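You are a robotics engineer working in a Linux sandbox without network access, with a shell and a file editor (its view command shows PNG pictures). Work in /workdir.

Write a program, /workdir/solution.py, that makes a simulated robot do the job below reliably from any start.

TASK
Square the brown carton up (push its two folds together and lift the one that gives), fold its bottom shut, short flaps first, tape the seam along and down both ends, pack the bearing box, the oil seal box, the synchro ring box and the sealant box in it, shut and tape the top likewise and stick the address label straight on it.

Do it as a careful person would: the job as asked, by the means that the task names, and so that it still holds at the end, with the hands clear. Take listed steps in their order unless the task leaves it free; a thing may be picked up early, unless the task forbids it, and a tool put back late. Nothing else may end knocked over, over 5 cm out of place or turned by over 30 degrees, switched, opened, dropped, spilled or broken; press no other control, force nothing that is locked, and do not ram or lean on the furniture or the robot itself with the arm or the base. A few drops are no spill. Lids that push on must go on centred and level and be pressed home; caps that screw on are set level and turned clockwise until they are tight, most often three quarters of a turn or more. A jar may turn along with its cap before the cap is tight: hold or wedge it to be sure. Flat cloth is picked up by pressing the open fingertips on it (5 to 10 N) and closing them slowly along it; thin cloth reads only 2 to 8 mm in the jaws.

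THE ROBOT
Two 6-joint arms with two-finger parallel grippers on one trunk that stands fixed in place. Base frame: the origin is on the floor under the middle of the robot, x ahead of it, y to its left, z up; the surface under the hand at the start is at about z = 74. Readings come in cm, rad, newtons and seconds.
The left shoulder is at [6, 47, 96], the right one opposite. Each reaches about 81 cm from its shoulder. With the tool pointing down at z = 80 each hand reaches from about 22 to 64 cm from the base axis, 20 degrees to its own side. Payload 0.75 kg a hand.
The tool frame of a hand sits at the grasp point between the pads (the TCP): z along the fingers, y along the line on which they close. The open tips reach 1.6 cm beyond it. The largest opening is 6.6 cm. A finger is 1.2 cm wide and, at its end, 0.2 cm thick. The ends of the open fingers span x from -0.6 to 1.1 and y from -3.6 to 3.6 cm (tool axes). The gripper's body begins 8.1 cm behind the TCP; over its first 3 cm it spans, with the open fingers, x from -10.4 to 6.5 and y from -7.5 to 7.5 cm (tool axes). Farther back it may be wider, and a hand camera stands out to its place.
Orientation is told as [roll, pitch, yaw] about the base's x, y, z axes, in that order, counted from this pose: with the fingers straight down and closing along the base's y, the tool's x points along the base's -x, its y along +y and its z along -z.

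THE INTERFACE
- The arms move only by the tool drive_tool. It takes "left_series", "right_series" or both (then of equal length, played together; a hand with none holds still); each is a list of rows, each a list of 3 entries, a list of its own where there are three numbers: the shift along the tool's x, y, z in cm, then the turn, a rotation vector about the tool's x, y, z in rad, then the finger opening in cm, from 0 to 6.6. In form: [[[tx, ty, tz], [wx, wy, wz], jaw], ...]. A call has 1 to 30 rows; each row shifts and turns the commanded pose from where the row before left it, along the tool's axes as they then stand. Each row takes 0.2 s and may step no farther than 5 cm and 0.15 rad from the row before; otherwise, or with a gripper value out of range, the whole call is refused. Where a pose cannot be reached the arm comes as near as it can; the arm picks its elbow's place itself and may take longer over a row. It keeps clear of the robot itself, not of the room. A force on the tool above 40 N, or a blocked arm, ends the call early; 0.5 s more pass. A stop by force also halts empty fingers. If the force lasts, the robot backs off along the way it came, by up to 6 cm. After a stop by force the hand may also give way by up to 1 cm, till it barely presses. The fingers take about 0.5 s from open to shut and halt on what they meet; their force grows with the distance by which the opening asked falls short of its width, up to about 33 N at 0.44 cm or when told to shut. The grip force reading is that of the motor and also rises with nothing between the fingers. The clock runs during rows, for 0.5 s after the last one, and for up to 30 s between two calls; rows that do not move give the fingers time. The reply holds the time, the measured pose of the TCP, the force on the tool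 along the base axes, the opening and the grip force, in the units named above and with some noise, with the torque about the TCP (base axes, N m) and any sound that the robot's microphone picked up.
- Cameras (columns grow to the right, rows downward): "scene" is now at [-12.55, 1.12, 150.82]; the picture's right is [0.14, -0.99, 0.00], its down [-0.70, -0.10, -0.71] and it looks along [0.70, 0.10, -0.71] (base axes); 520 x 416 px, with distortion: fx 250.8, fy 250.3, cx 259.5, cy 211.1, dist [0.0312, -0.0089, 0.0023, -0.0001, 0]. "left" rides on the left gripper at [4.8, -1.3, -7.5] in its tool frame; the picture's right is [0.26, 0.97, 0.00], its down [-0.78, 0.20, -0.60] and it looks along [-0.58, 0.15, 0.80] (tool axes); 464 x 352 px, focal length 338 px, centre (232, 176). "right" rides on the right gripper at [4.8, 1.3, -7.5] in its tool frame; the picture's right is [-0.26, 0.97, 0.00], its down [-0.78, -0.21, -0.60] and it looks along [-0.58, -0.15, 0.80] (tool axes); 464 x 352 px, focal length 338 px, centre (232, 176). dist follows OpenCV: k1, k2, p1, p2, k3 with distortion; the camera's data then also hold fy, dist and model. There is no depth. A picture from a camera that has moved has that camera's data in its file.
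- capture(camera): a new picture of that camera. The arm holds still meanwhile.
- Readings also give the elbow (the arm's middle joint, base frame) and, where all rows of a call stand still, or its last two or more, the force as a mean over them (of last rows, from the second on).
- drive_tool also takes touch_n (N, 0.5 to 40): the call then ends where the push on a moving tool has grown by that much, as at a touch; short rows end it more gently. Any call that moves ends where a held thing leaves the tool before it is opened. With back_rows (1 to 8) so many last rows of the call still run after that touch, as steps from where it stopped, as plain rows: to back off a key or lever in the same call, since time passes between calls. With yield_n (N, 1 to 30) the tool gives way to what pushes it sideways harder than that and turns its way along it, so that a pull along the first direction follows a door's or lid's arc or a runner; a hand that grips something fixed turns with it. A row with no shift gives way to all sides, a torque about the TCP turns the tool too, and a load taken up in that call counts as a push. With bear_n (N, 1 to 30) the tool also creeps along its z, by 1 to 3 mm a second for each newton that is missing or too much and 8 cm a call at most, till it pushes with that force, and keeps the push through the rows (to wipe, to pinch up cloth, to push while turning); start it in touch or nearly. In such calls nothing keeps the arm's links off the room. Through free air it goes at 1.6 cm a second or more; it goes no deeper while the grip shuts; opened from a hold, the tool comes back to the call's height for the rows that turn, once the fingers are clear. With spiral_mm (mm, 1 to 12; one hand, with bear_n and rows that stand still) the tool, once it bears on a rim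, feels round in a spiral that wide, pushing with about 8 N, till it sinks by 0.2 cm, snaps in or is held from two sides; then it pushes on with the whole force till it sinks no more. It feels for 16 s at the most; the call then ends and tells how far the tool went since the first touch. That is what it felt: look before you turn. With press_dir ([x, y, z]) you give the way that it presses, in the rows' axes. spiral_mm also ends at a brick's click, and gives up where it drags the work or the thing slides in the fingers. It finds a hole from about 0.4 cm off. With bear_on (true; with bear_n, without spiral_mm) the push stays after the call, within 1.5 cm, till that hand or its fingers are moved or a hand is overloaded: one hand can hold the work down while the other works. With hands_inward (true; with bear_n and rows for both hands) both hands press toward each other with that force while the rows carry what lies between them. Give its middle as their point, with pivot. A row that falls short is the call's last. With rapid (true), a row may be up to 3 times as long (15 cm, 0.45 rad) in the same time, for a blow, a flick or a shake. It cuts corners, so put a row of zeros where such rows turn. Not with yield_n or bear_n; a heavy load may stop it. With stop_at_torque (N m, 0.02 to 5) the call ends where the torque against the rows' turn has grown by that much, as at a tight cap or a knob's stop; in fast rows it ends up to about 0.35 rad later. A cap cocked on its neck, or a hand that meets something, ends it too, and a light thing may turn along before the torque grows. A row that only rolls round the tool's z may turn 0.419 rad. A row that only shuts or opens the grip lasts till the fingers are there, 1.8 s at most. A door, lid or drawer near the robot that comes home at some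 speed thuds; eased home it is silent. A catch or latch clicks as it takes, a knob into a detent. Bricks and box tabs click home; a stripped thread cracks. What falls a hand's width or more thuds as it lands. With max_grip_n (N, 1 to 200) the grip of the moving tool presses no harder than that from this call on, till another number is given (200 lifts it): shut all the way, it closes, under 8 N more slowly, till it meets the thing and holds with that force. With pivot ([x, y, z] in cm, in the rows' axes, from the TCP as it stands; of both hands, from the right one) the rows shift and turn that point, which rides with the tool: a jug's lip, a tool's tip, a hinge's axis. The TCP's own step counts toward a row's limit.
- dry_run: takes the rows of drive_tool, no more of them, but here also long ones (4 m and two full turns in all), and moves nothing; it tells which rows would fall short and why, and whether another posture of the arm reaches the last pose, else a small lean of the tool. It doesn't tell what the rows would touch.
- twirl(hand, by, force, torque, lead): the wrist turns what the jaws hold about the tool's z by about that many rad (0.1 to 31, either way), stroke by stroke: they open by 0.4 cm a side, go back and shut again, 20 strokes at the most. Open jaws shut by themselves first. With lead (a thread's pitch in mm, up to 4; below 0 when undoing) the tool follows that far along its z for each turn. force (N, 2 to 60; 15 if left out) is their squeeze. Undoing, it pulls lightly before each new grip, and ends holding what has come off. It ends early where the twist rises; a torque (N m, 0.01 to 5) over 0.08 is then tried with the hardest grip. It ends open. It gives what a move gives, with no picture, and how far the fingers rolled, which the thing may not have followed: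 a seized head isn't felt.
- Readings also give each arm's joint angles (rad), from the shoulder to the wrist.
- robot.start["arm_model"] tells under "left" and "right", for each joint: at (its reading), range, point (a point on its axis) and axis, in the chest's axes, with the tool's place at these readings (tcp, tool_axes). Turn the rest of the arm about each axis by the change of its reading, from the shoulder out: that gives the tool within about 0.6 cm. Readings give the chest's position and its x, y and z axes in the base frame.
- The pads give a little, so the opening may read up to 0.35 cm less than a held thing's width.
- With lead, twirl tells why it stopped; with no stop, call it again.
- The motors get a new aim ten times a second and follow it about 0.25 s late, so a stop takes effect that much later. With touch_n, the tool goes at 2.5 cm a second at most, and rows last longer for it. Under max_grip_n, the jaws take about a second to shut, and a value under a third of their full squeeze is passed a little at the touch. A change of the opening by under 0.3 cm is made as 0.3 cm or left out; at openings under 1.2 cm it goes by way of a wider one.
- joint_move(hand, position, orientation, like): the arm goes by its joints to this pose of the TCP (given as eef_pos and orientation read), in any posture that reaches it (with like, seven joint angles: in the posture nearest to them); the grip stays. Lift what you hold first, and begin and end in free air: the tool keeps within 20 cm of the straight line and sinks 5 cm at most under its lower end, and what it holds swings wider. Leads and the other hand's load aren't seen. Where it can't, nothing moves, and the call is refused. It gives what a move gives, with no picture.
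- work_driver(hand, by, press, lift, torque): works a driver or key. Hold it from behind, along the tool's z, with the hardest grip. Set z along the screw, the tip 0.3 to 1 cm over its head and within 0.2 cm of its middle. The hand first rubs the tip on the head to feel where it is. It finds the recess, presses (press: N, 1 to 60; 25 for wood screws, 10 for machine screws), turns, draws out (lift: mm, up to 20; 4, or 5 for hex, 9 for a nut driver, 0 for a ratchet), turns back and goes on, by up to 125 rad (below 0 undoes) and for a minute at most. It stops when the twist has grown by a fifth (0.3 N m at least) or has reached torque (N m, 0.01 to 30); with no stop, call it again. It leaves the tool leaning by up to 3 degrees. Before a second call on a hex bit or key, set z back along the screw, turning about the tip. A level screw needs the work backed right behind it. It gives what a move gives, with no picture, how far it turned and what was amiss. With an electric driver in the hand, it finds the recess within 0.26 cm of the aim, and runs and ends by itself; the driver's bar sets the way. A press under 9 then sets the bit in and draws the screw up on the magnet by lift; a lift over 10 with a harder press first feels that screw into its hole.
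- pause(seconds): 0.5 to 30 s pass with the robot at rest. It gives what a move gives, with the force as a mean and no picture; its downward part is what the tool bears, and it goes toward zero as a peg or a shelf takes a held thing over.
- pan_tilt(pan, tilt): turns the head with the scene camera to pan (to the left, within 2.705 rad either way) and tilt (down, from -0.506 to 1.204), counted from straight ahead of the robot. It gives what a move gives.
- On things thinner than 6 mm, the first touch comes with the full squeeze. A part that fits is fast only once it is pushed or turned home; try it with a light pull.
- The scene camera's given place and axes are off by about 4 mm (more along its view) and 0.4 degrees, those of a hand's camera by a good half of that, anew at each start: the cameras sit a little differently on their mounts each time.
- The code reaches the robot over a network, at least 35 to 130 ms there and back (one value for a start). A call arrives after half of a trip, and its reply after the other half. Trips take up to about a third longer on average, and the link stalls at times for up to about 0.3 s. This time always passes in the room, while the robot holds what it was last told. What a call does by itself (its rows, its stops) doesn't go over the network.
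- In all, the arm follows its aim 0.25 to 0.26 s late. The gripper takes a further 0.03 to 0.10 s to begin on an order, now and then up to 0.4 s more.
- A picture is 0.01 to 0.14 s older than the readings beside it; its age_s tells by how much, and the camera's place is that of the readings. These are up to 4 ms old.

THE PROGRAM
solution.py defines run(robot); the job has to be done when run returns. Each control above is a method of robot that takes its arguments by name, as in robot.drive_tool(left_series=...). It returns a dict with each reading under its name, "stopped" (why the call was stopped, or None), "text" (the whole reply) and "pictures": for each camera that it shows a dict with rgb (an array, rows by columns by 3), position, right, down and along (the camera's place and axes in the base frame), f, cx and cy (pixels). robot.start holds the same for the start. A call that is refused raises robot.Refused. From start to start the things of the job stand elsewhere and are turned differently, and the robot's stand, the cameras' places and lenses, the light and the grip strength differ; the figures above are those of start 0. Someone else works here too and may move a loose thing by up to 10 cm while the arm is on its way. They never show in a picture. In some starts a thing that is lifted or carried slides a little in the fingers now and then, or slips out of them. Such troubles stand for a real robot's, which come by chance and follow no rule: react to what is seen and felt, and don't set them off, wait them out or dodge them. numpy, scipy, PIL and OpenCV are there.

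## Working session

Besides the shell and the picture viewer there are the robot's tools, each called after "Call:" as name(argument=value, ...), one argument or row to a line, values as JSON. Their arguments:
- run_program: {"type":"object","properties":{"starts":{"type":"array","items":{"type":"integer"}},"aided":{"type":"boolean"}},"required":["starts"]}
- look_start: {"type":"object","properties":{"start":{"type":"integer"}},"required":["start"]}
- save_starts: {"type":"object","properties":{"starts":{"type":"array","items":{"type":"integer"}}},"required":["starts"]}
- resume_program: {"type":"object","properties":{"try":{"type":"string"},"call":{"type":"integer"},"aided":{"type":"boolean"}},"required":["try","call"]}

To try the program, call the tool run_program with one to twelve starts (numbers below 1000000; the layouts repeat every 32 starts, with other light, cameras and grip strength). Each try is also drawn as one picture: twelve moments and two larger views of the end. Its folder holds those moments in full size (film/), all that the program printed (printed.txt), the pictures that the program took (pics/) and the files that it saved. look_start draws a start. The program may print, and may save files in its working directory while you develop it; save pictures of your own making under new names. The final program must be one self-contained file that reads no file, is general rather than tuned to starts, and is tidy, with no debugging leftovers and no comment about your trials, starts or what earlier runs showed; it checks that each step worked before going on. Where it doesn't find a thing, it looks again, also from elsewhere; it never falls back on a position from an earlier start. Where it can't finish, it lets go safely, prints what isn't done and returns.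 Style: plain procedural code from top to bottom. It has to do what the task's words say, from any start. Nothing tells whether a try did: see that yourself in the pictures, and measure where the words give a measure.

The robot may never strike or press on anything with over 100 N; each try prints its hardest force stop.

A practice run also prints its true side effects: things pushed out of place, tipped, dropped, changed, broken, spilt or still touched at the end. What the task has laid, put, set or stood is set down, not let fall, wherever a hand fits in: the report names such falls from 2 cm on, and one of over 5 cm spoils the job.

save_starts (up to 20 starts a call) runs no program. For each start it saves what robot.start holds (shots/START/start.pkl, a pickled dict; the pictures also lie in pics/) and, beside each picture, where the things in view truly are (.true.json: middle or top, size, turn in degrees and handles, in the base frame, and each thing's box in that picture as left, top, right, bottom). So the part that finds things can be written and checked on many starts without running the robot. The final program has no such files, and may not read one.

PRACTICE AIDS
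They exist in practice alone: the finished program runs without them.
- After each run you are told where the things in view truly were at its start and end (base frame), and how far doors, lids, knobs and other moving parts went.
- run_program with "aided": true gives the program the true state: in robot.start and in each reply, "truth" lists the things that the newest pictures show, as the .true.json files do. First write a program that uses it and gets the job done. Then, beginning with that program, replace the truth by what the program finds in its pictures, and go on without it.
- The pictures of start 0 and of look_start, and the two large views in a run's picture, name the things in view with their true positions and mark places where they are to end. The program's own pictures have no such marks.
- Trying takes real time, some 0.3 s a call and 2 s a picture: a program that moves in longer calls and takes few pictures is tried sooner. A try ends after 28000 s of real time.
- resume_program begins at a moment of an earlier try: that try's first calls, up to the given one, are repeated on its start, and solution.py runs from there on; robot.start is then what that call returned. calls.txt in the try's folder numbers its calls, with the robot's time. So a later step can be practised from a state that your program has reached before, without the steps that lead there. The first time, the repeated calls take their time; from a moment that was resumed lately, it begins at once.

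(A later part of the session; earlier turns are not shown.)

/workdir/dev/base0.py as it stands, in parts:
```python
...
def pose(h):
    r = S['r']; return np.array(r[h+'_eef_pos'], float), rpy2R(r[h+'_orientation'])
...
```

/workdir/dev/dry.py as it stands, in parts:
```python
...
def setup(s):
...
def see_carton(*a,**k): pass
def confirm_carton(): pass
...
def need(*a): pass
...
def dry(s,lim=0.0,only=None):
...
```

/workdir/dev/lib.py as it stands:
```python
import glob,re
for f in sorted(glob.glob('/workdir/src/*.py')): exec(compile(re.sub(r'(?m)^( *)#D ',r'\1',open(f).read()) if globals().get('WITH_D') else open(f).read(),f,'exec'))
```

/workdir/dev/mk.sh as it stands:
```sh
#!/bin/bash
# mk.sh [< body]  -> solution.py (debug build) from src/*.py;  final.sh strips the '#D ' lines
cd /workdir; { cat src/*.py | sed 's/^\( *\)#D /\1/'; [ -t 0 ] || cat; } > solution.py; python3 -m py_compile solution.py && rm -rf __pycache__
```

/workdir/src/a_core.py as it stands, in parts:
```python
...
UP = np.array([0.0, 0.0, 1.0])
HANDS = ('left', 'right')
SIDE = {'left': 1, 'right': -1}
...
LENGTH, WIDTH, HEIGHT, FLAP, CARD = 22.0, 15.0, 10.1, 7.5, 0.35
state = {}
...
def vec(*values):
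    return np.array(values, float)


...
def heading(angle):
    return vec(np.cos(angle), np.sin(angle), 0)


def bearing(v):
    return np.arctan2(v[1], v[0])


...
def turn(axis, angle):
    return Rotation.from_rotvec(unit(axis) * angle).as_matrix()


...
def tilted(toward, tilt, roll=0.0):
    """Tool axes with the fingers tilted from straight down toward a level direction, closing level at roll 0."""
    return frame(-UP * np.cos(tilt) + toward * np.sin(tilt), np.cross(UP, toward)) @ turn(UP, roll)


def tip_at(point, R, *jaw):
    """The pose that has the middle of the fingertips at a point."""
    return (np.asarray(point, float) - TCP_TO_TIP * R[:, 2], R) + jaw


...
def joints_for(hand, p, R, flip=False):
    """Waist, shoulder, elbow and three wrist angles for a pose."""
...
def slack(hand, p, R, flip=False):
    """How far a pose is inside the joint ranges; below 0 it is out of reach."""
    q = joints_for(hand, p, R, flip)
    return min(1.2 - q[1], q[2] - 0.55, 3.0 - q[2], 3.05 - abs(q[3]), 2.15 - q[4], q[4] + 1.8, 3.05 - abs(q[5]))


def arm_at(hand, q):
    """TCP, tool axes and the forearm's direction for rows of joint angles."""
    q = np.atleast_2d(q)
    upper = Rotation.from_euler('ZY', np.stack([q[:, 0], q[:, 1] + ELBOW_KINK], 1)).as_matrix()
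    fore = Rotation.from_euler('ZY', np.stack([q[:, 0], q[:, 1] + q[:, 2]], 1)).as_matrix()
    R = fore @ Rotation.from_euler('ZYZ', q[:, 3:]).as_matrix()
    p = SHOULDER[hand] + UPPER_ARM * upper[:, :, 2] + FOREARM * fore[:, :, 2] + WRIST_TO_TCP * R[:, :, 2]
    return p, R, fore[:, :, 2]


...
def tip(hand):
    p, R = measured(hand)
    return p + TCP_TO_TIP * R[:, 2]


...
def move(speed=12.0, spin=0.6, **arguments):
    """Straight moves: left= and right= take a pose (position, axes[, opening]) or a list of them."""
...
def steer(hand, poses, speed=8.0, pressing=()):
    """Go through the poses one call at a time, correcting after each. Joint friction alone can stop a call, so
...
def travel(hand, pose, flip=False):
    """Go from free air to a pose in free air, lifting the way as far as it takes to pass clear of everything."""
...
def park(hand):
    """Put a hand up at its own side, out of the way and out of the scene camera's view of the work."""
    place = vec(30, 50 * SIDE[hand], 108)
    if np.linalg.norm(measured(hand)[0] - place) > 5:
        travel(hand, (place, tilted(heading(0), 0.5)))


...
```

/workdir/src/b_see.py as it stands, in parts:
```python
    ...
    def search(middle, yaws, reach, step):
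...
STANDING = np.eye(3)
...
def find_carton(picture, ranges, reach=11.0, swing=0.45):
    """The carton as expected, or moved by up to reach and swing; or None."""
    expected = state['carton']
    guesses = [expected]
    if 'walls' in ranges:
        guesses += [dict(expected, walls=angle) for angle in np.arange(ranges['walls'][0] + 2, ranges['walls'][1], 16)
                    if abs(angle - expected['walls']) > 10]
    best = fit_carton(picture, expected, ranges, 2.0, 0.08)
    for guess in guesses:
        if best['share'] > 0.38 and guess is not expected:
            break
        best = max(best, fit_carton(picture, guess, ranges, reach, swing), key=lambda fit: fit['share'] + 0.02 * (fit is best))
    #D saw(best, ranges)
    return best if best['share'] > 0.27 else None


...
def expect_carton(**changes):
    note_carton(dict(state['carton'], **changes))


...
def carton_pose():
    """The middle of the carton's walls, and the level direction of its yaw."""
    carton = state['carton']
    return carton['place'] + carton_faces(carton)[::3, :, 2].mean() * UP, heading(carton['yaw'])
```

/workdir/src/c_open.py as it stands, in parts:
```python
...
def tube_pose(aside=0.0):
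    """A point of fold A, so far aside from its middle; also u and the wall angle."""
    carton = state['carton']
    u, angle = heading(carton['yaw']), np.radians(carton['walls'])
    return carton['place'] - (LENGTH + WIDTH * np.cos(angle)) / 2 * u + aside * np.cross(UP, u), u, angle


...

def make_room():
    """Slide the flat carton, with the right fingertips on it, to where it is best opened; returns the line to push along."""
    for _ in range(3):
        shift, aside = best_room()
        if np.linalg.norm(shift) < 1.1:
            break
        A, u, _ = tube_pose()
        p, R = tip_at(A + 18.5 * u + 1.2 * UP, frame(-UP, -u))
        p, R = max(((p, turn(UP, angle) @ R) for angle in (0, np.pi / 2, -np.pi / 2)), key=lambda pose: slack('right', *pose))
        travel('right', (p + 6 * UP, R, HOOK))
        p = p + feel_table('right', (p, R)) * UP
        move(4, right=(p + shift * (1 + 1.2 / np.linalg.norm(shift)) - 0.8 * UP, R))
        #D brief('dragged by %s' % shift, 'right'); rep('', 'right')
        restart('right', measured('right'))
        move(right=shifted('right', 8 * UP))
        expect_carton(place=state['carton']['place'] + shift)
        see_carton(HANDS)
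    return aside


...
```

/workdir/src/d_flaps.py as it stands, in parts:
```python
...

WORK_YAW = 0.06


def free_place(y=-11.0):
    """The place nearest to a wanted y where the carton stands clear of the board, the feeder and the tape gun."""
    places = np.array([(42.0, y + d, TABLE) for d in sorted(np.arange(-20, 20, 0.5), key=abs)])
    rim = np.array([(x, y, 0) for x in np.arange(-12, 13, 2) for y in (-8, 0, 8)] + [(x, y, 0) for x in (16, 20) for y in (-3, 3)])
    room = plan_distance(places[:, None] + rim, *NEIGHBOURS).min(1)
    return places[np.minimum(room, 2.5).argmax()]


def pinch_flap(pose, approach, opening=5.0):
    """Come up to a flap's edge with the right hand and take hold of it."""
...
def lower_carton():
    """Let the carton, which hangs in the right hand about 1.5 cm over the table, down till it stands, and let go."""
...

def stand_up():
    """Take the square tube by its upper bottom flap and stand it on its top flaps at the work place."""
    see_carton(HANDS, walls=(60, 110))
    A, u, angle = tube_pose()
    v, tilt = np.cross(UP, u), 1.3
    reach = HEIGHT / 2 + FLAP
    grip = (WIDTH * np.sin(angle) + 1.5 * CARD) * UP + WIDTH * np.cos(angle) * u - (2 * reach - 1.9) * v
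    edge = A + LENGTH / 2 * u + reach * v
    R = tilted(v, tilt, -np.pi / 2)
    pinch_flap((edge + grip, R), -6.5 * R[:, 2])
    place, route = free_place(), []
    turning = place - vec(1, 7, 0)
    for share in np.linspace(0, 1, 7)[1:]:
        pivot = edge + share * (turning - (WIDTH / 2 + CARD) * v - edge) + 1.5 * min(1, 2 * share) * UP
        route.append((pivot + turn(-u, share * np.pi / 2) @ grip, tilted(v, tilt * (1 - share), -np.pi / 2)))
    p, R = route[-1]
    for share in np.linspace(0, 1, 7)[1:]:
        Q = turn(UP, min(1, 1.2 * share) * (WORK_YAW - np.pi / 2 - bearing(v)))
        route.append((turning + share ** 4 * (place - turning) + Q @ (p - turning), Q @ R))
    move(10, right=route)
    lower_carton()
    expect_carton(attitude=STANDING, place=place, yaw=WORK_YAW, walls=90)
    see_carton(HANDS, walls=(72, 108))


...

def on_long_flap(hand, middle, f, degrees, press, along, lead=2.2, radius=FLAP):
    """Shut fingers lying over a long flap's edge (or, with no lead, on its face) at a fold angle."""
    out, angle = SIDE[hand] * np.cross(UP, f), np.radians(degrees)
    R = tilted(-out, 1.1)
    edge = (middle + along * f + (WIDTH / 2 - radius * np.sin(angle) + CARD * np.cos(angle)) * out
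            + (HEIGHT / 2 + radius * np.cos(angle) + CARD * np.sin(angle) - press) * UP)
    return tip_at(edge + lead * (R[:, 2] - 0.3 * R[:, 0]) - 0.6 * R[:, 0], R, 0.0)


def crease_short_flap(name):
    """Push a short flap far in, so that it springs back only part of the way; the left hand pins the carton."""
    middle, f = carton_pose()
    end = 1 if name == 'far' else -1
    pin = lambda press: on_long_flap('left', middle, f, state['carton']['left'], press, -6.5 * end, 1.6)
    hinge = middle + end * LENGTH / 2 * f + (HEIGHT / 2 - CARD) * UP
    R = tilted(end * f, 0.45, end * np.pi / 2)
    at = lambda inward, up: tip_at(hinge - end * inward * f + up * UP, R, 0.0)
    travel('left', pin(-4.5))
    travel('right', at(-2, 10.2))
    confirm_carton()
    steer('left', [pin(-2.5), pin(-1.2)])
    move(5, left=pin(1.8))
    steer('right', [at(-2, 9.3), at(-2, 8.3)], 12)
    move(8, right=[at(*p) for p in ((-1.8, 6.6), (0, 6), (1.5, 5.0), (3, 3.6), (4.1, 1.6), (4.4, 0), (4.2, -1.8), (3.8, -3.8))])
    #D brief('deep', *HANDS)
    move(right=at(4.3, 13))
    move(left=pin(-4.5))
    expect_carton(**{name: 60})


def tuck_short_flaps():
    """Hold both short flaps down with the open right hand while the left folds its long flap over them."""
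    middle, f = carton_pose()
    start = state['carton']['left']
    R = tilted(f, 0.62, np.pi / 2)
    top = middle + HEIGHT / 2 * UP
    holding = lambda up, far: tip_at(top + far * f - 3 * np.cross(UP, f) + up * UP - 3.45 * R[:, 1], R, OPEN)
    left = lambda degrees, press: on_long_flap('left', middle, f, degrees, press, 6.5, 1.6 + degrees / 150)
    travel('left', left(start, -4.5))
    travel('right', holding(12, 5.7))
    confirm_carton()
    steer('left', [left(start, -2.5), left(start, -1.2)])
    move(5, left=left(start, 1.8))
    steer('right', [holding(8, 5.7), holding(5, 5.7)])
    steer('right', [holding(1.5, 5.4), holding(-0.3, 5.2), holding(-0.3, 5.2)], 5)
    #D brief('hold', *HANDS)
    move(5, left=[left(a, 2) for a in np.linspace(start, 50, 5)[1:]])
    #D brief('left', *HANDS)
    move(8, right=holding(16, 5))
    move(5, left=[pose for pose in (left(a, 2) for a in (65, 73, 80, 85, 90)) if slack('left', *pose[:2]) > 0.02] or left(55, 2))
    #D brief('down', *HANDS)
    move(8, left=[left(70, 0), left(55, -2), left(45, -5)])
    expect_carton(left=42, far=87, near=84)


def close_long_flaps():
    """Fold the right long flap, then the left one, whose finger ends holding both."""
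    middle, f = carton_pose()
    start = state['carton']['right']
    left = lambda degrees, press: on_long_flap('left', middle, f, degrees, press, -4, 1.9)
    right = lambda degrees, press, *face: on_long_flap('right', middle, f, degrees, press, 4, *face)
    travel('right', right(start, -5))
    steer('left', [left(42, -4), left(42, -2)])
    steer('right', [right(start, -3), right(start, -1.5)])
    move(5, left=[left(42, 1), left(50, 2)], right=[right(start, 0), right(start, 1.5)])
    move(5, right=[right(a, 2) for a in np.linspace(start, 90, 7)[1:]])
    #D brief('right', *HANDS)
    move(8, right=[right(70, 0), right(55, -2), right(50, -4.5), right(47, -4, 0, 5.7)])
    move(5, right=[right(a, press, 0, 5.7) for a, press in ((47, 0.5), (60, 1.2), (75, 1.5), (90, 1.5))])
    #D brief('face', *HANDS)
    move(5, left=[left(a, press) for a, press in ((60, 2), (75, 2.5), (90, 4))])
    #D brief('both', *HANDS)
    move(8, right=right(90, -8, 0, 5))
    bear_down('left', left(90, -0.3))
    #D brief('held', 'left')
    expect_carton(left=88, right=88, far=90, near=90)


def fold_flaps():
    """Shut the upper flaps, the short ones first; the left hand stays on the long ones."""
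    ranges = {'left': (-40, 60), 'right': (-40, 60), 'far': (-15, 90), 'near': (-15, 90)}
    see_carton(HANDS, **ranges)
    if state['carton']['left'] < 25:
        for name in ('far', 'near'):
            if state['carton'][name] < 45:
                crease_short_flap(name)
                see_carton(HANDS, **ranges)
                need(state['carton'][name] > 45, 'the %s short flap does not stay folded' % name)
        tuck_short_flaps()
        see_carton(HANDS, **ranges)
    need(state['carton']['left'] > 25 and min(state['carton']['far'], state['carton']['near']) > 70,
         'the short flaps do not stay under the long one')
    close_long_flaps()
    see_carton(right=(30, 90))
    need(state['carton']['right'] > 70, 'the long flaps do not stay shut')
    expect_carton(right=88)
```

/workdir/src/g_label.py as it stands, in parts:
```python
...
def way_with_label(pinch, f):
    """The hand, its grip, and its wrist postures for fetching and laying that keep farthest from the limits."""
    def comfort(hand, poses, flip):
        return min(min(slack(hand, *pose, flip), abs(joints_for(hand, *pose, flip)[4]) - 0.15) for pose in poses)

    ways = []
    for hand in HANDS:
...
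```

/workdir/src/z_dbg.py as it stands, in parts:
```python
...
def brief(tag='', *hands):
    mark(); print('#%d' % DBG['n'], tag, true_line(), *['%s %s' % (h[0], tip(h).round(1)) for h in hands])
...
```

View /workdir/pics/a.png

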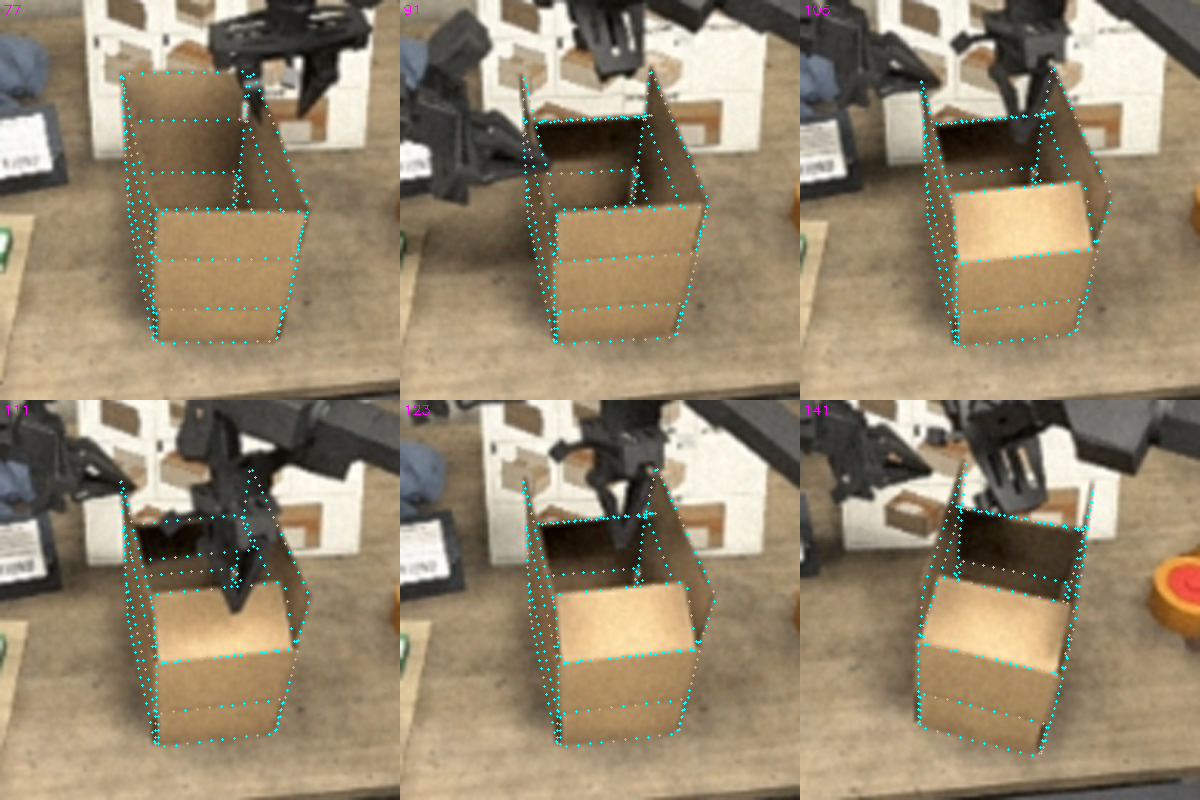

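```bash
cd /workdir && cat dev/fake.py | head -50; cat > /tmp/t2.py <<'E'
__name__='x'
exec(open('/workdir/dev/dry.py').read())
for s in range(32):
    setup(s); o=state['obstacles']; b=o['board']; ext=np.abs(b[1])@vec(*b[2])/2
    print(s,'board',b[0][:2].round(),'yaw %.0f'%np.degrees(bearing(b[1][:,0])),'ymin %.0f'%(b[0][1]-ext[1]),'feeder',o['feeder'][0][:2].round(),'roller',state['gun'][0][:2].round(),'%.0f'%np.degrees(bearing(state['gun'][1][:,0])),'carton',state['carton']['place'][:2].round(),'%.0f'%np.degrees(state['carton']['yaw']),'free',free_place()[1],free_place(-21)[1])
E
python3 /tmp/t2.py
```

```text
# kinematic stand-in: follows rows exactly, notes the least slack and clearance per tag
exec(open('/workdir/dev/lib.py').read())
import sys as _s
def where():
    f=_s._getframe(); o=''
    while f:
        n=f.f_code.co_filename
        if '/src/' in n and 'a_core' not in n and not o: o='@%s%d '%(n.split('/')[-1][0],f.f_lineno)
        f=f.f_back
    return o
class Fake:
    class Refused(Exception): pass
    def __init__(s):
        s.pose={h:(vec(30,50*SIDE[h],108),tilted(heading(0),.5)) for h in HANDS}; s.flip={h:False for h in HANDS}; s.jaw={h:6.6 for h in HANDS}
        s.worst={}; s.start=s.reply()
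    def reply(s):
        r={'stopped':None,'text':''}
        for h in HANDS:
            p,R=s.pose[h]; q=joints_for(h,p,R,s.flip[h]); g=-SIDE[h]
            r[h+'_eef_pos']=p; r[h+'_orientation']=Rot.from_matrix(R@POINTING_DOWN).as_euler('xyz'); r[h+'_finger_gap']=s.jaw[h]
            r[h+'_joint angles']=[g*q[0],q[1],0,q[2],g*q[3],q[4],g*q[5]]; r[h+'_contact_force']=[0,0,0]
        return r
    def note(s,h,jump=0):
        p,R=s.pose[h]; q=joints_for(h,p,R,s.flip[h])
        v=[1.2-q[1],q[2]-.55,3-q[2],3.05-abs(q[3]),2.15-q[4],q[4]+1.8,3.05-abs(q[5]),.6-jump]
        d=np.linalg.norm(p-20*R[:,2]-SHOULDER[h])
        if d>60: v[1]=(60-d)/10
        k=int(np.argmin(v)); w=s.worst.get(h,(9,'',0))
        s.worst[h]=(min(w[0],v[k]),['q2','far','near','q5','q6','q6-','q7','jump'][k]+where() if v[k]<w[0] else w[1],max(w[2],d))
    def drive_tool(s,**k):
        for h in HANDS:
            for t,w,j in k.get(h+'_series',[]):
                p,R=s.pose[h]; q0=joints_for(h,p,R,s.flip[h]); s.pose[h]=(p+R@t,R@Rot.from_rotvec(w).as_matrix()); s.jaw[h]=j
                s.note(h,np.abs(joints_for(h,*s.pose[h],s.flip[h])-q0).max()/3)
        return s.reply()
    def joint_move(s,hand,position,orientation,like):
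        s.pose[hand]=(vec(*position),Rot.from_euler('xyz',orientation).as_matrix()@POINTING_DOWN); s.flip[hand]=like[5]<0; s.note(hand)
        return s.reply()
def brief(*a): pass
def rep(*a): pass
def truth(*a): pass
def tape_st(*a): pass
def see_gun_in_hand(): return state['grip']
def travel(hand,pose,flip=False):
    r=state['robot']; r.pose[hand]=pose[:2]; r.flip[hand]=flip; r.note(hand); state['reply']=r.reply(); restart(hand,pose[:2])
def correct(*a,**k): pass
def trial(fn,*a):
    r=state['robot']; r.worst={}
    fn(*a)
    return ' '.join('%s%5.2f %-4s %2.0f'%(h[0],*r.worst[h]) for h in HANDS if h in r.worst)
0 board [43. 27.] yaw 19 ymin 11 feeder [67. 17.] roller [ 59. -47.] 0 carton [ 47. -12.] -66 free -11.0 -21.0
1 board [39. 28.] yaw -9 ymin 13 feeder [61. 22.] roller [ 59. -49.] 0 carton [ 44. -14.] -75 free -11.0 -21.0
2 board [43. 20.] yaw 169 ymin 6 feeder [69. 12.] roller [ 59. -53.] 0 carton [ 46. -18.] -92 free -11.0 -21.0
3 board [42. 22.] yaw 66 ymin 8 feeder [67. 17.] roller [ 59. -52.] 0 carton [ 40. -17.] -68 free -11.0 -21.0
4 board [44. 25.] yaw 21 ymin 9 feeder [67.  9.] roller [ 59. -53.] 0 carton [ 45. -18.] -65 free -11.0 -21.0
5 board [44. 21.] yaw 152 ymin 5 feeder [67.  8.] roller [ 59. -55.] 0 carton [ 38. -20.] -105 free -11.0 -21.0
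6 board [44.  2.] yaw 72 ymin -11 feeder [ 65. -11.] roller [ 59. -68.] 0 carton [ 46. -33.] -78 free -23.0 -23.0
7 board [40. 23.] yaw 175 ymin 9 feeder [61.  9.] roller [ 59. -48.] 0 carton [ 33. -13.] -91 free -11.0 -21.0
8 board [51. 22.] yaw -89 ymin 12 feeder [72. 18.] roller [ 59. -48.] 0 carton [ 42. -12.] -99 free -11.0 -21.0
9 board [38.  4.] yaw 178 ymin -9 feeder [66. -7.] roller [ 59. -70.] 0 carton [ 42. -35.] -90 free -20.0 -21.0
10 board [42. 22.] yaw -45 ymin 6 feeder [66. 13.] roller [ 59. -50.] 0 carton [ 47. -15.] -72 free -11.0 -21.0
11 board [40. 25.] yaw 87 ymin 15 feeder [64. 17.] roller [ 59. -42.] 0 carton [38. -6.] -100 free -11.0 -19.5
12 board [40. 15.] yaw -88 ymin 4 feeder [64. 11.] roller [ 58. -57.] -9 carton [ 47. -22.] -98 free -11.0 -21.0
13 board [39. 23.] yaw 12 ymin 8 feeder [61. 13.] roller [ 59. -51.] 0 carton [ 42. -16.] -83 free -11.0 -21.0
14 board [41. 20.] yaw -87 ymin 9 feeder [63. 17.] roller [ 56. -51.] -3 carton [ 42. -19.] -60 free -11.0 -21.0
15 board [42. 22.] yaw -90 ymin 12 feeder [66. 18.] roller [ 59. -45.] 0 carton [ 42. -10.] -90 free -11.0 -21.0
16 board [42. 16.] yaw -93 ymin 5 feeder [68.  9.] roller [ 59. -50.] 0 carton [ 40. -15.] -89 free -11.0 -21.0
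17 board [45. 22.] yaw 157 ymin 6 feeder [68.  9.] roller [ 59. -52.] 0 carton [ 44. -17.] -81 free -11.0 -21.0
18 board [41. 12.] yaw 159 ymin -4 feeder [66.  4.] roller [ 59. -62.] 0 carton [ 39. -27.] -94 free -14.5 -21.0
19 board [41. 15.] yaw -8 ymin 1 feeder [62.  8.] roller [ 59. -56.] 0 carton [ 36. -21.] -102 free -11.0 -21.0
20 board [41. 17.] yaw -91 ymin 6 feeder [64. 12.] roller [ 59. -54.] 0 carton [ 39. -19.] -113 free -11.0 -21.0
21 board [44. 20.] yaw 94 ymin 9 feeder [65. 10.] roller [ 59. -54.] 0 carton [ 43. -19.] -108 free -11.0 -21.0
22 board [43. 17.] yaw -91 ymin 7 feeder [65. 12.] roller [ 59. -50.] 0 carton [ 45. -15.] -99 free -11.0 -21.0
23 board [42.  3.] yaw 114 ymin -11 feeder [ 67. -10.] roller [ 59. -72.] 0 carton [ 39. -37.] -104 free -22.0 -22.0
24 board [38. 23.] yaw -17 ymin 8 feeder [62. 10.] roller [ 59. -53.] 0 carton [ 42. -17.] -86 free -11.0 -21.0
25 board [42. 17.] yaw -89 ymin 6 feeder [65. 13.] roller [ 59. -51.] 0 carton [ 40. -16.] -102 free -11.0 -21.0
26 board [39.  8.] yaw -90 ymin -2 feeder [63. -6.] roller [ 59. -69.] 0 carton [ 38. -34.] -85 free -19.0 -21.0
27 board [42. 14.] yaw -103 ymin 2 feeder [65. 13.] roller [ 59. -55.] 0 carton [ 43. -20.] -54 free -11.0 -21.0
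28 board [41.  5.] yaw 130 ymin -11 feeder [ 68. -12.] roller [ 57. -68.] -1 carton [ 44. -36.] -65 free -24.0 -24.0
29 board [43. 23.] yaw -62 ymin 8 feeder [68. 10.] roller [ 59. -51.] 0 carton [ 45. -16.] -85 free -11.0 -21.0
30 board [45. 21.] yaw 31 ymin 5 feeder [72. 18.] roller [ 59. -51.] 0 carton [ 44. -16.] -93 free -11.0 -21.0
31 board [41. 19.] yaw 83 ymin 8 feeder [63. 17.] roller [ 59. -50.] 0 carton [ 45. -15.] -101 free -11.0 -21.0
```

```bash
cd /workdir && cat > /tmp/ed.py <<'E'
import re,sys
def sub(f,a,b,n=1):
    p='/workdir/src/'+f; s=open(p).read()
    assert s.count(a)>=1,('missing',f,a[:60]); assert n==0 or s.count(a)==n,('count',s.count(a),a[:60])
    open(p,'w').write(s.replace(a,b))
def fn(f,name,new):
    p='/workdir/src/'+f; s=open(p).read()
    m=re.search(r'(?ms)^def %s\(.*?(?=^\n\n(?:def |# -----|[A-Z_]+ =)|\Z)'%name,s); assert m,name
    open(p,'w').write(s[:m.start()]+(new.strip('\n')+'\n' if new else '')+s[m.end()+(0 if new else 2):])
E
cp /tmp/ed.py dev/ed.py; cat > /tmp/e.py <<'E'
exec(open('/workdir/dev/ed.py').read())
sub('a_core.py','''def arm_at(hand, q):''','''def comfort(hand, poses, flip=False):
    """How far a series of poses keeps from the joints' limits, and from making a joint jump."""
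    q = np.array([joints_for(hand, *pose[:2], flip) for pose in poses])
    return min(min(slack(hand, *pose[:2], flip) for pose in poses), 0.3 * (1.3 - np.abs(np.diff(q, axis=0)).max()))


def arm_at(hand, q):''')
sub('g_label.py','''    def comfort(hand, poses, flip):
        return min(min(slack(hand, *pose, flip), abs(joints_for(hand, *pose, flip)[4]) - 0.15) for pose in poses)

''','')
fn('c_open.py','make_room',open('/workdir/src/c_open.py').read().split('def make_room')[1].split('\n\n\ndef ')[0].join(['def make_room','']))
fn('d_flaps.py','stand_up','''
def standing_up(skew):
    """Poses that come up to the lying tube's upper bottom flap, so far askew, and stand the tube at the work place."""
    A, u, angle = tube_pose()
    v, reach, place = np.cross(UP, u), HEIGHT / 2 + FLAP, free_place()
    axes = lambda share: tilted(v, 1.3 * (1 - share), -np.pi / 2) @ turn((0, 1, 0), skew)
    grip = (WIDTH * np.sin(angle) + 1.5 * CARD) * UP + WIDTH * np.cos(angle) * u - (2 * reach - 1.9) * v
    edge, turning = A + LENGTH / 2 * u + reach * v, place - vec(1, 7, 0)
    route = [(edge + grip - 6.5 * axes(0)[:, 2], axes(0))]
    for share in np.linspace(0, 1, 7):
        pivot = edge + share * (turning - (WIDTH / 2 + CARD) * v - edge) + 1.5 * min(1, 2 * share) * UP
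        route.append((pivot + turn(-u, share * np.pi / 2) @ grip, axes(share)))
    p, R = route[-1]
    for share in np.linspace(0, 1, 7)[1:]:
        Q = turn(UP, min(1, 1.2 * share) * (WORK_YAW - np.pi / 2 - bearing(v)))
        route.append((turning + share ** 4 * (place - turning) + Q @ (p - turning), Q @ R))
    return route


def stand_up():
    """Take the square tube by its upper bottom flap and stand it on its top flaps at the work place."""
    see_carton(HANDS, walls=(60, 110))
    skew = max((0, -0.2, 0.2, -0.4, 0.4, -0.6), key=lambda skew: min(comfort('right', standing_up(skew)), 0.15) - 0.05 * abs(skew))
    route = standing_up(skew)
    #D print('skew', skew, comfort('right', route).round(2))
    pinch_flap(route[1], route[0][0] - route[1][0])
    move(10, right=route[2:])
    lower_carton()
    expect_carton(attitude=STANDING, place=free_place(), yaw=WORK_YAW, walls=90)
    park('right')
    see_carton(HANDS, walls=SQUARE)
''')
sub('d_flaps.py','WORK_YAW = 0.06\n','WORK_YAW = 0.06\nSQUARE = (72, 108)\n')
sub('d_flaps.py','''lead=2.2, radius=FLAP):
    """Shut fingers lying over a long flap's edge (or, with no lead, on its face) at a fold angle."""
    out, angle = SIDE[hand] * np.cross(UP, f), np.radians(degrees)
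    R = tilted(-out, 1.1)
''','''lead=2.3, radius=FLAP):
    """Shut fingers lying over a long flap's edge (or, with no lead, on its face) at a fold angle. The left ones
    lie askew, along their arm."""
    out, angle = SIDE[hand] * np.cross(UP, f), np.radians(degrees)
    R = tilted(-out, 1.1) @ turn((1, 0, 0), -0.4 * (hand == 'left'))
''')
fn('d_flaps.py','crease_short_flap','''
def crease_short_flap(name):
    """Push a short flap far in, so that it springs back only part of the way; the left hand pins the carton."""
    middle, f = carton_pose()
    end = 1 if name == 'far' else -1
    pin = lambda press: on_long_flap('left', middle, f, state['carton']['left'], press, -6.5 * end)
    hinge = middle + end * LENGTH / 2 * f + (HEIGHT / 2 - CARD) * UP

    def at(inward, up):
        tilt = np.interp(up, (-2, 3, 6, 8), (0.45, 0.45, 0.45, 0.62) if name == 'far' else (0.28, 0.42, 0.42, 0.42))
        return tip_at(hinge - end * inward * f + up * UP, tilted(end * f, tilt, end * np.pi / 2), 0.0)

    travel('left', pin(-4.5))
    travel('right', at(-2.6, 10.2))
    confirm_carton()
    steer('left', [pin(-2.5), pin(-1.2)])
    move(5, left=pin(1.8))
    steer('right', [at(-2.6, 9.3), at(-2.6, 8.3)], 12)
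    #D brief('out', *HANDS)
    steer('right', [at(-2.4, 6.6), [at(0, 6), at(1.5, 5.0)], [at(3, 3.6), at(4.1, 1.6)], at(4.4, -0.5), at(4.2, -2.2), at(4.1, -2.6)])
    #D brief('deep', *HANDS)
    deep = tip('right')[2] < hinge[2] - 0.5
    state['trim']['right'][2] = 0
    move(right=[at(4.6, 4), at(5.5, 12)])
    move(left=pin(-4.5))
    need(deep, 'the %s short flap does not go in' % name)
    expect_carton(**{name: 60})
''')
sub('d_flaps.py',"press, 6.5, 1.6 + degrees / 150)","press, 6.5)")
sub('d_flaps.py',"press, -4, 1.9)","press, -4, 2.1)")
sub('d_flaps.py','''    ranges = {'left': (-40, 60), 'right': (-40, 60), 'far': (-15, 90), 'near': (-15, 90)}
    see_carton(HANDS, **ranges)
    if state['carton']['left'] < 25:
        for name in ('far', 'near'):
            if state['carton'][name] < 45:
                crease_short_flap(name)
                see_carton(HANDS, **ranges)
                need(state['carton'][name] > 45, 'the %s short flap does not stay folded' % name)
        tuck_short_flaps()
        see_carton(HANDS, **ranges)
    need(state['carton']['left'] > 25 and min(state['carton']['far'], state['carton']['near']) > 70,
         'the short flaps do not stay under the long one')
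''','''    def see_flaps(**near):
        park('right')
        see_carton(HANDS, walls=SQUARE, left=(-40, 60), right=(-40, 60), far=(-15, 90), **near)
        return state['carton']

    if see_flaps()['left'] < 25:
        for name in ('far', 'near'):
            if state['carton'][name] < 40:
                crease_short_flap(name)
                need(see_flaps()[name] > 40, 'the %s short flap does not stay folded' % name)
        tuck_short_flaps()
        see_flaps(near=(55, 90))
    need(state['carton']['left'] > 25 and min(state['carton']['far'], state['carton']['near']) > 70,
         'the short flaps do not stay under the long one')
''')
sub('b_see.py',"    if 'walls' in ranges:\n","    if 'walls' in ranges and expected['attitude'][2, 2] == 0:\n")
E
python3 /tmp/e.py && cat > /tmp/t3.py <<'E'
exec(open('/workdir/dev/lib.py').read())
R=on_long_flap('left',vec(42,-11,86),heading(0),0,0,0)[1]; print(R.round(2))
E
python3 /tmp/t3.py; sed -i "s/def fresh_top.*/def park(h): travel(h,(vec(30,50*SIDE[h],108),tilted(heading(0),.5)))/" dev/dry.py; time python3 dev/dry.py 0 3 4 14 27 18 12 20 6 9 28
```

```text
[[ 0.    0.92  0.39]
 [ 0.45  0.35 -0.82]
 [-0.89  0.18 -0.42]]
0 | fold:r far@d180 -0.05 | fold:l jump@d226 -1.49 | lay:l jump@e117 -0.98 | fold2:r q7@d200 -0.06 | fold2:l jump@d226 -1.49
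3 | fold:r far@d180 -0.05 | fold:l jump@d226 -1.49 | lay:l jump@e117 -0.98 | fold2:r q7@d200 -0.06 | fold2:l jump@d226 -1.49
4 | fold:r far@d180 -0.05 | fold:l jump@d226 -1.49 | lay:l jump@e117 -0.98 | fold2:r q7@d200 -0.06 | fold2:l jump@d226 -1.49
14 | fold:r far@d180 -0.05 | fold:l jump@d226 -1.49 | lay:l jump@e117 -0.98 | fold2:r q7@d200 -0.06 | fold2:l jump@d226 -1.49
27 | fold:r far@d180 -0.05 | fold:l jump@d226 -1.49 | take:r q6@e34 -0.01 | lay:l jump@e117 -0.98 | fold2:r q7@d200 -0.06 | fold2:l jump@d226 -1.49
18 | take:r q6@e34 -0.08 | p3:clr-0.7 | fold2:r jump@d200 -1.48 | fold2:l jump@d218 -0.57
12 | fold:r far@d180 -0.05 | fold:l jump@d226 -1.49 | take:r q6@e34 -0.03 | lay:l jump@e117 -0.98 | fold2:r q7@d200 -0.06 | fold2:l jump@d226 -1.49
20 | fold:r far@d180 -0.05 | fold:l jump@d226 -1.49 | take:r q6@e34 -0.00 | lay:l jump@e117 -0.98 | fold2:r q7@d200 -0.06 | fold2:l jump@d226 -1.49
6 | fold FAIL the left arm does not reach [ 48. -16. 105.] | take:r q6@e34 -0.15 | back:r q6@e72 -0.02 | tip:l q2@d80 -0.16 | upr:r q7@d23 -0.03 | fold2:r jump@d200 -1.47 | fold2:l far@d207 -0.41 | label FAIL the left arm does not reach [ 42. -22.  92.] | label:clr-1.8 | press:clr-0.4
9 | fold:l far@d207 -0.20 | take:r q6@e34 -0.17 | back:r q6@e72 -0.01 | tip:l q2@d80 -0.02 | p0:clr0.3 | p1:clr-0.9 | fold2:r jump@d200 -1.47 | fold2:l q2@d205 -0.17 | label FAIL the left arm does not reach [ 42. -19.  92.] | label:clr-1.8 | press:clr0.1
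28 | fold FAIL the left arm does not reach [ 48. -17. 105.] | take:r q6@e34 -0.15 | back:r q6@e72 -0.03 | tip:l q2@d80 -0.26 | upr:r q7@d23 -0.05 | upr:clr0.5 | p0 FAIL the left arm does not reach [ 45. -10.  83.] | p1:l far@f83 -0.06 | p1:clr-0.2 | fold2:r jump@d200 -1.47 | fold2:l far@d207 -0.49 | label FAIL the left arm does not reach [ 42. -23.  92.] | label:clr-4.3 | press:clr-0.5
real	1m5.676s
user	1m5.168s
sys	0m0.545s
```

```bash
cd /workdir && cat > /tmp/t3.py <<'E'
exec(open('/workdir/dev/lib.py').read())
f=heading(.06)
for y in (-11,-21):
  for sk in (0,0.2,0.4):
    for nm,z in (('bot',86.6),('top',79.4)):
        m=vec(42,y,z); o=[]
        for a,al,pr in ((0,6.5,-4.5),(0,-6.5,2),(50,6.5,2),(90,6.5,2),(90,-4,4)):
            p,R,_=on_long_flap('left',m,f,a,pr,al); t=p+1.6*R[:,2]; R=R@turn((1,0,0),.4-sk); p=t-1.6*R[:,2]
            q=joints_for('left',p,R); o.append('%4.1f %4.1f|%4.1f %3.1f %4.1f'%tuple(q[1:]))
        print(y,sk,nm,'  ;  '.join(o))
E
python3 /tmp/t3.py
```

```text
-11 0 bot  0.7  1.0|-1.0 0.9  1.3  ;   0.4  1.6|-1.4 0.6  1.7  ;   0.9  0.8|-1.0 0.8  1.3  ;   1.1  0.7|-1.1 0.8  1.3  ;   0.8  1.3|-1.5 0.5  1.8
-11 0 top  0.7  1.1|-1.2 0.8  1.5  ;   0.6  1.7|-1.7 0.6  2.1  ;   1.0  0.8|-1.2 0.7  1.5  ;   1.2  0.7|-1.2 0.7  1.5  ;   1.0  1.2|-1.7 0.5  2.0
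-11 0.2 bot  0.6  1.2|-1.0 0.6  1.3  ;   0.4  1.7|-1.7 0.3  2.0  ;   0.8  1.0|-1.1 0.5  1.4  ;   0.9  0.9|-1.1 0.5  1.4  ;   0.8  1.4|-1.9 0.3  2.1
-11 0.2 top  0.6  1.3|-1.3 0.5  1.6  ;   0.5  1.8|-2.2 0.4  2.5  ;   0.9  1.1|-1.4 0.4  1.7  ;   1.1  0.9|-1.4 0.4  1.7  ;   0.9  1.4|-2.2 0.3  2.5
-11 0.4 bot  0.5  1.3|-0.9 0.3  1.1  ;   0.3  1.8|-3.0 0.1 -3.1  ;   0.8  1.2|-1.0 0.2  1.3  ;   0.9  1.1|-1.3 0.2  1.5  ;   0.7  1.4| 3.1 0.2 -2.9
-11 0.4 top  0.6  1.4|-1.5 0.2  1.8  ;   0.5  1.8|-3.1 0.3 -3.0  ;   0.9  1.2|-1.9 0.2  2.2  ;   1.0  1.1|-2.0 0.2  2.3  ;   0.9  1.4| 3.1 0.3 -2.9
-21 0 bot  1.1  0.2|-0.8 1.0  0.8  ;   0.7  1.2|-1.1 0.5  1.3  ;   1.2  0.2|-0.8 0.9  0.9  ;   1.3  0.2|-0.8 0.8  1.0  ;   1.3  0.3|-0.8 0.7  0.9
-21 0 top  1.2  0.2|-0.8 0.9  0.9  ;   0.8  1.2|-1.4 0.5  1.6  ;   1.4  0.2|-0.9 0.8  1.0  ;   1.4  0.2|-0.9 0.7  1.1  ;   1.5  0.2|-0.8 0.6  1.0
-21 0.2 bot  1.0  0.4|-0.6 0.8  0.7  ;   0.6  1.3|-1.0 0.2  1.2  ;   1.2  0.2|-0.5 0.7  0.7  ;   1.3  0.2|-0.6 0.6  0.7  ;   1.1  0.7|-0.6 0.3  0.8
-21 0.2 top  0.9  0.7|-0.8 0.6  1.0  ;   0.7  1.3|-1.7 0.2  1.9  ;   1.4  0.2|-0.6 0.6  0.8  ;   1.4  0.2|-0.7 0.5  0.9  ;   1.3  0.6|-0.9 0.2  1.0
-21 0.4 bot  0.8  0.7|-0.3 0.5  0.5  ;   0.6  1.3| 0.8 0.1 -0.7  ;   1.2  0.2|-0.1 0.6  0.4  ;   1.3  0.2|-0.1 0.5  0.3  ;   1.1  0.7| 0.4 0.2 -0.2
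-21 0.4 top  0.9  0.9|-0.5 0.3  0.7  ;   0.7  1.4| 2.5 0.1 -2.4  ;   1.4  0.2|-0.2 0.5  0.4  ;   1.4  0.2|-0.2 0.4  0.4  ;   1.2  0.7| 0.8 0.1 -0.6
```

```bash
cd /workdir && cat > /tmp/e.py <<'E'
exec(open('/workdir/dev/ed.py').read())
sub('d_flaps.py',"-0.4 * (hand == 'left'))","-0.2 * (hand == 'left' and along > 0))")
sub('d_flaps.py',"The left ones\n    lie askew, along their arm.","Far out,\n    the left ones lie askew for reach.")
E
python3 /tmp/e.py; sed -n 180p src/d_flaps.py; cat > /tmp/t3.py <<'E'
exec(open('/workdir/dev/lib.py').read())
f=heading(.06)
for y in (-11,-15,-19):
  for yw in (0,-0.15,0.15):
    for nm,z in (('bot',86.6),('top',79.4)):
        m=vec(42,y,z); o=[]
        R=turn(UP,yw)@tilted(f,.62,np.pi/2); top=m+5.05*UP
        for up in (16,12,5,-.3):
            p,_=tip_at(top+5.5*f-3*np.cross(UP,f)+up*UP-3.45*R[:,1],R)
            q=joints_for('right',p,R); o.append('%4.1f %4.1f|%4.1f %3.1f %4.2f'%tuple(q[1:]))
        print(y,yw,nm,'  ;  '.join(o))
print(R.round(2))
E
python3 /tmp/t3.py
```

```text
    move(right=[at(4.6, 4), at(5.5, 12)])
-11 0 bot  0.2  1.4|-0.5 1.1 2.52  ;   0.2  1.5|-0.5 1.0 2.59  ;   0.3  1.7|-0.6 0.8 2.73  ;   0.4  1.8|-0.7 0.7 2.87
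-11 0 top  0.2  1.6|-0.6 0.9 2.65  ;   0.3  1.7|-0.6 0.8 2.74  ;   0.4  1.8|-0.7 0.7 2.92  ;   0.5  1.8|-0.9 0.6 3.10
-11 -0.15 bot  0.3  1.3|-0.5 1.3 2.67  ;   0.3  1.4|-0.6 1.1 2.75  ;   0.3  1.6|-0.6 1.0 2.89  ;   0.4  1.7|-0.7 0.8 3.01
-11 -0.15 top  0.3  1.5|-0.6 1.1 2.81  ;   0.3  1.6|-0.6 1.0 2.89  ;   0.4  1.7|-0.7 0.8 3.05  ;   0.5  1.7|-0.8 0.7 -3.09
-11 0.15 bot  0.1  1.5|-0.4 1.0 2.33  ;   0.2  1.6|-0.4 0.9 2.40  ;   0.2  1.7|-0.5 0.7 2.54  ;   0.3  1.8|-0.7 0.6 2.68
-11 0.15 top  0.2  1.7|-0.5 0.8 2.46  ;   0.2  1.7|-0.5 0.7 2.54  ;   0.3  1.8|-0.7 0.6 2.75  ;   0.5  1.9|-0.9 0.5 2.97
-15 0 bot  0.1  1.5|-0.5 1.1 2.47  ;   0.1  1.7|-0.5 1.0 2.54  ;   0.2  1.8|-0.6 0.8 2.70  ;   0.3  1.9|-0.7 0.6 2.85
-15 0 top  0.1  1.7|-0.6 0.9 2.61  ;   0.2  1.8|-0.6 0.8 2.70  ;   0.3  1.9|-0.8 0.6 2.92  ;   0.4  1.9|-1.0 0.5 3.14
-15 -0.15 bot  0.2  1.5|-0.5 1.2 2.64  ;   0.2  1.6|-0.6 1.1 2.72  ;   0.2  1.7|-0.7 0.9 2.87  ;   0.3  1.8|-0.7 0.8 3.00
-15 -0.15 top  0.2  1.7|-0.6 1.0 2.78  ;   0.2  1.7|-0.7 0.9 2.87  ;   0.3  1.8|-0.8 0.7 3.06  ;   0.5  1.9|-0.9 0.6 -3.05
-15 0.15 bot  0.0  1.6|-0.4 1.0 2.27  ;   0.1  1.7|-0.4 0.9 2.33  ;   0.1  1.9|-0.5 0.7 2.48  ;   0.2  1.9|-0.7 0.5 2.65
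-15 0.15 top  0.1  1.8|-0.5 0.8 2.39  ;   0.1  1.9|-0.5 0.7 2.49  ;   0.3  2.0|-0.7 0.5 2.73  ;   0.4  2.0|-1.0 0.4 3.01
-19 0 bot  0.0  1.7|-0.4 1.0 2.41  ;   0.0  1.8|-0.5 0.9 2.48  ;   0.1  1.9|-0.6 0.7 2.64  ;   0.2  2.0|-0.7 0.6 2.82
-19 0 top  0.1  1.8|-0.5 0.8 2.54  ;   0.1  1.9|-0.6 0.7 2.65  ;   0.2  2.0|-0.8 0.5 2.90  ;   0.4  2.1|-1.1 0.4 -3.11
-19 -0.15 bot  0.1  1.6|-0.5 1.1 2.59  ;   0.1  1.7|-0.6 1.0 2.67  ;   0.1  1.9|-0.7 0.8 2.83  ;   0.2  1.9|-0.8 0.7 2.99
-19 -0.15 top  0.1  1.8|-0.6 0.9 2.74  ;   0.2  1.9|-0.7 0.8 2.83  ;   0.3  2.0|-0.8 0.7 3.05  ;   0.4  2.0|-1.0 0.6 -3.02
-19 0.15 bot -0.0  1.7|-0.3 0.9 2.18  ;  -0.0  1.8|-0.4 0.8 2.24  ;   0.1  2.0|-0.5 0.6 2.39  ;   0.2  2.1|-0.7 0.5 2.58
-19 0.15 top  0.0  1.9|-0.4 0.7 2.30  ;   0.1  2.0|-0.5 0.6 2.40  ;   0.2  2.1|-0.7 0.4 2.67  ;   0.3  2.1|-1.1 0.3 3.06
[[-0.21  0.8   0.57]
 [ 0.98  0.17  0.12]
 [-0.    0.58 -0.81]]
```

```bash
cd /workdir && cat > /tmp/e.py <<'E'
exec(open('/workdir/dev/ed.py').read())
sub('d_flaps.py',"np.interp(up, (-2, 3, 6, 8), (0.45, 0.45, 0.45, 0.62) if name == 'far' else (0.28, 0.42, 0.42, 0.42))","np.interp(up, (6, 8), (0.45, 0.62)) if name == 'far' else np.interp(up, (-2, 3, 9, 12), (0.28, 0.42, 0.42, 0.2))")
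sub('d_flaps.py',"R = tilted(f, 0.62, np.pi / 2)","R = tilted(heading(bearing(f) + 0.1), 0.62, np.pi / 2)")
sub('d_flaps.py',"- 3 * np.cross(UP, f) + up * UP - 3.45","- 2.7 * np.cross(UP, f) + up * UP - 3.45")
E
python3 /tmp/e.py; python3 dev/dry.py 0 12 18; dev/mk.sh <<E
LAST=3
E
```

```text
0
12 | take:r q6@e34 -0.03
18 | take:r q6@e34 -0.08 | p3:clr-0.7 | fold2:r q7@d200 -0.02
```

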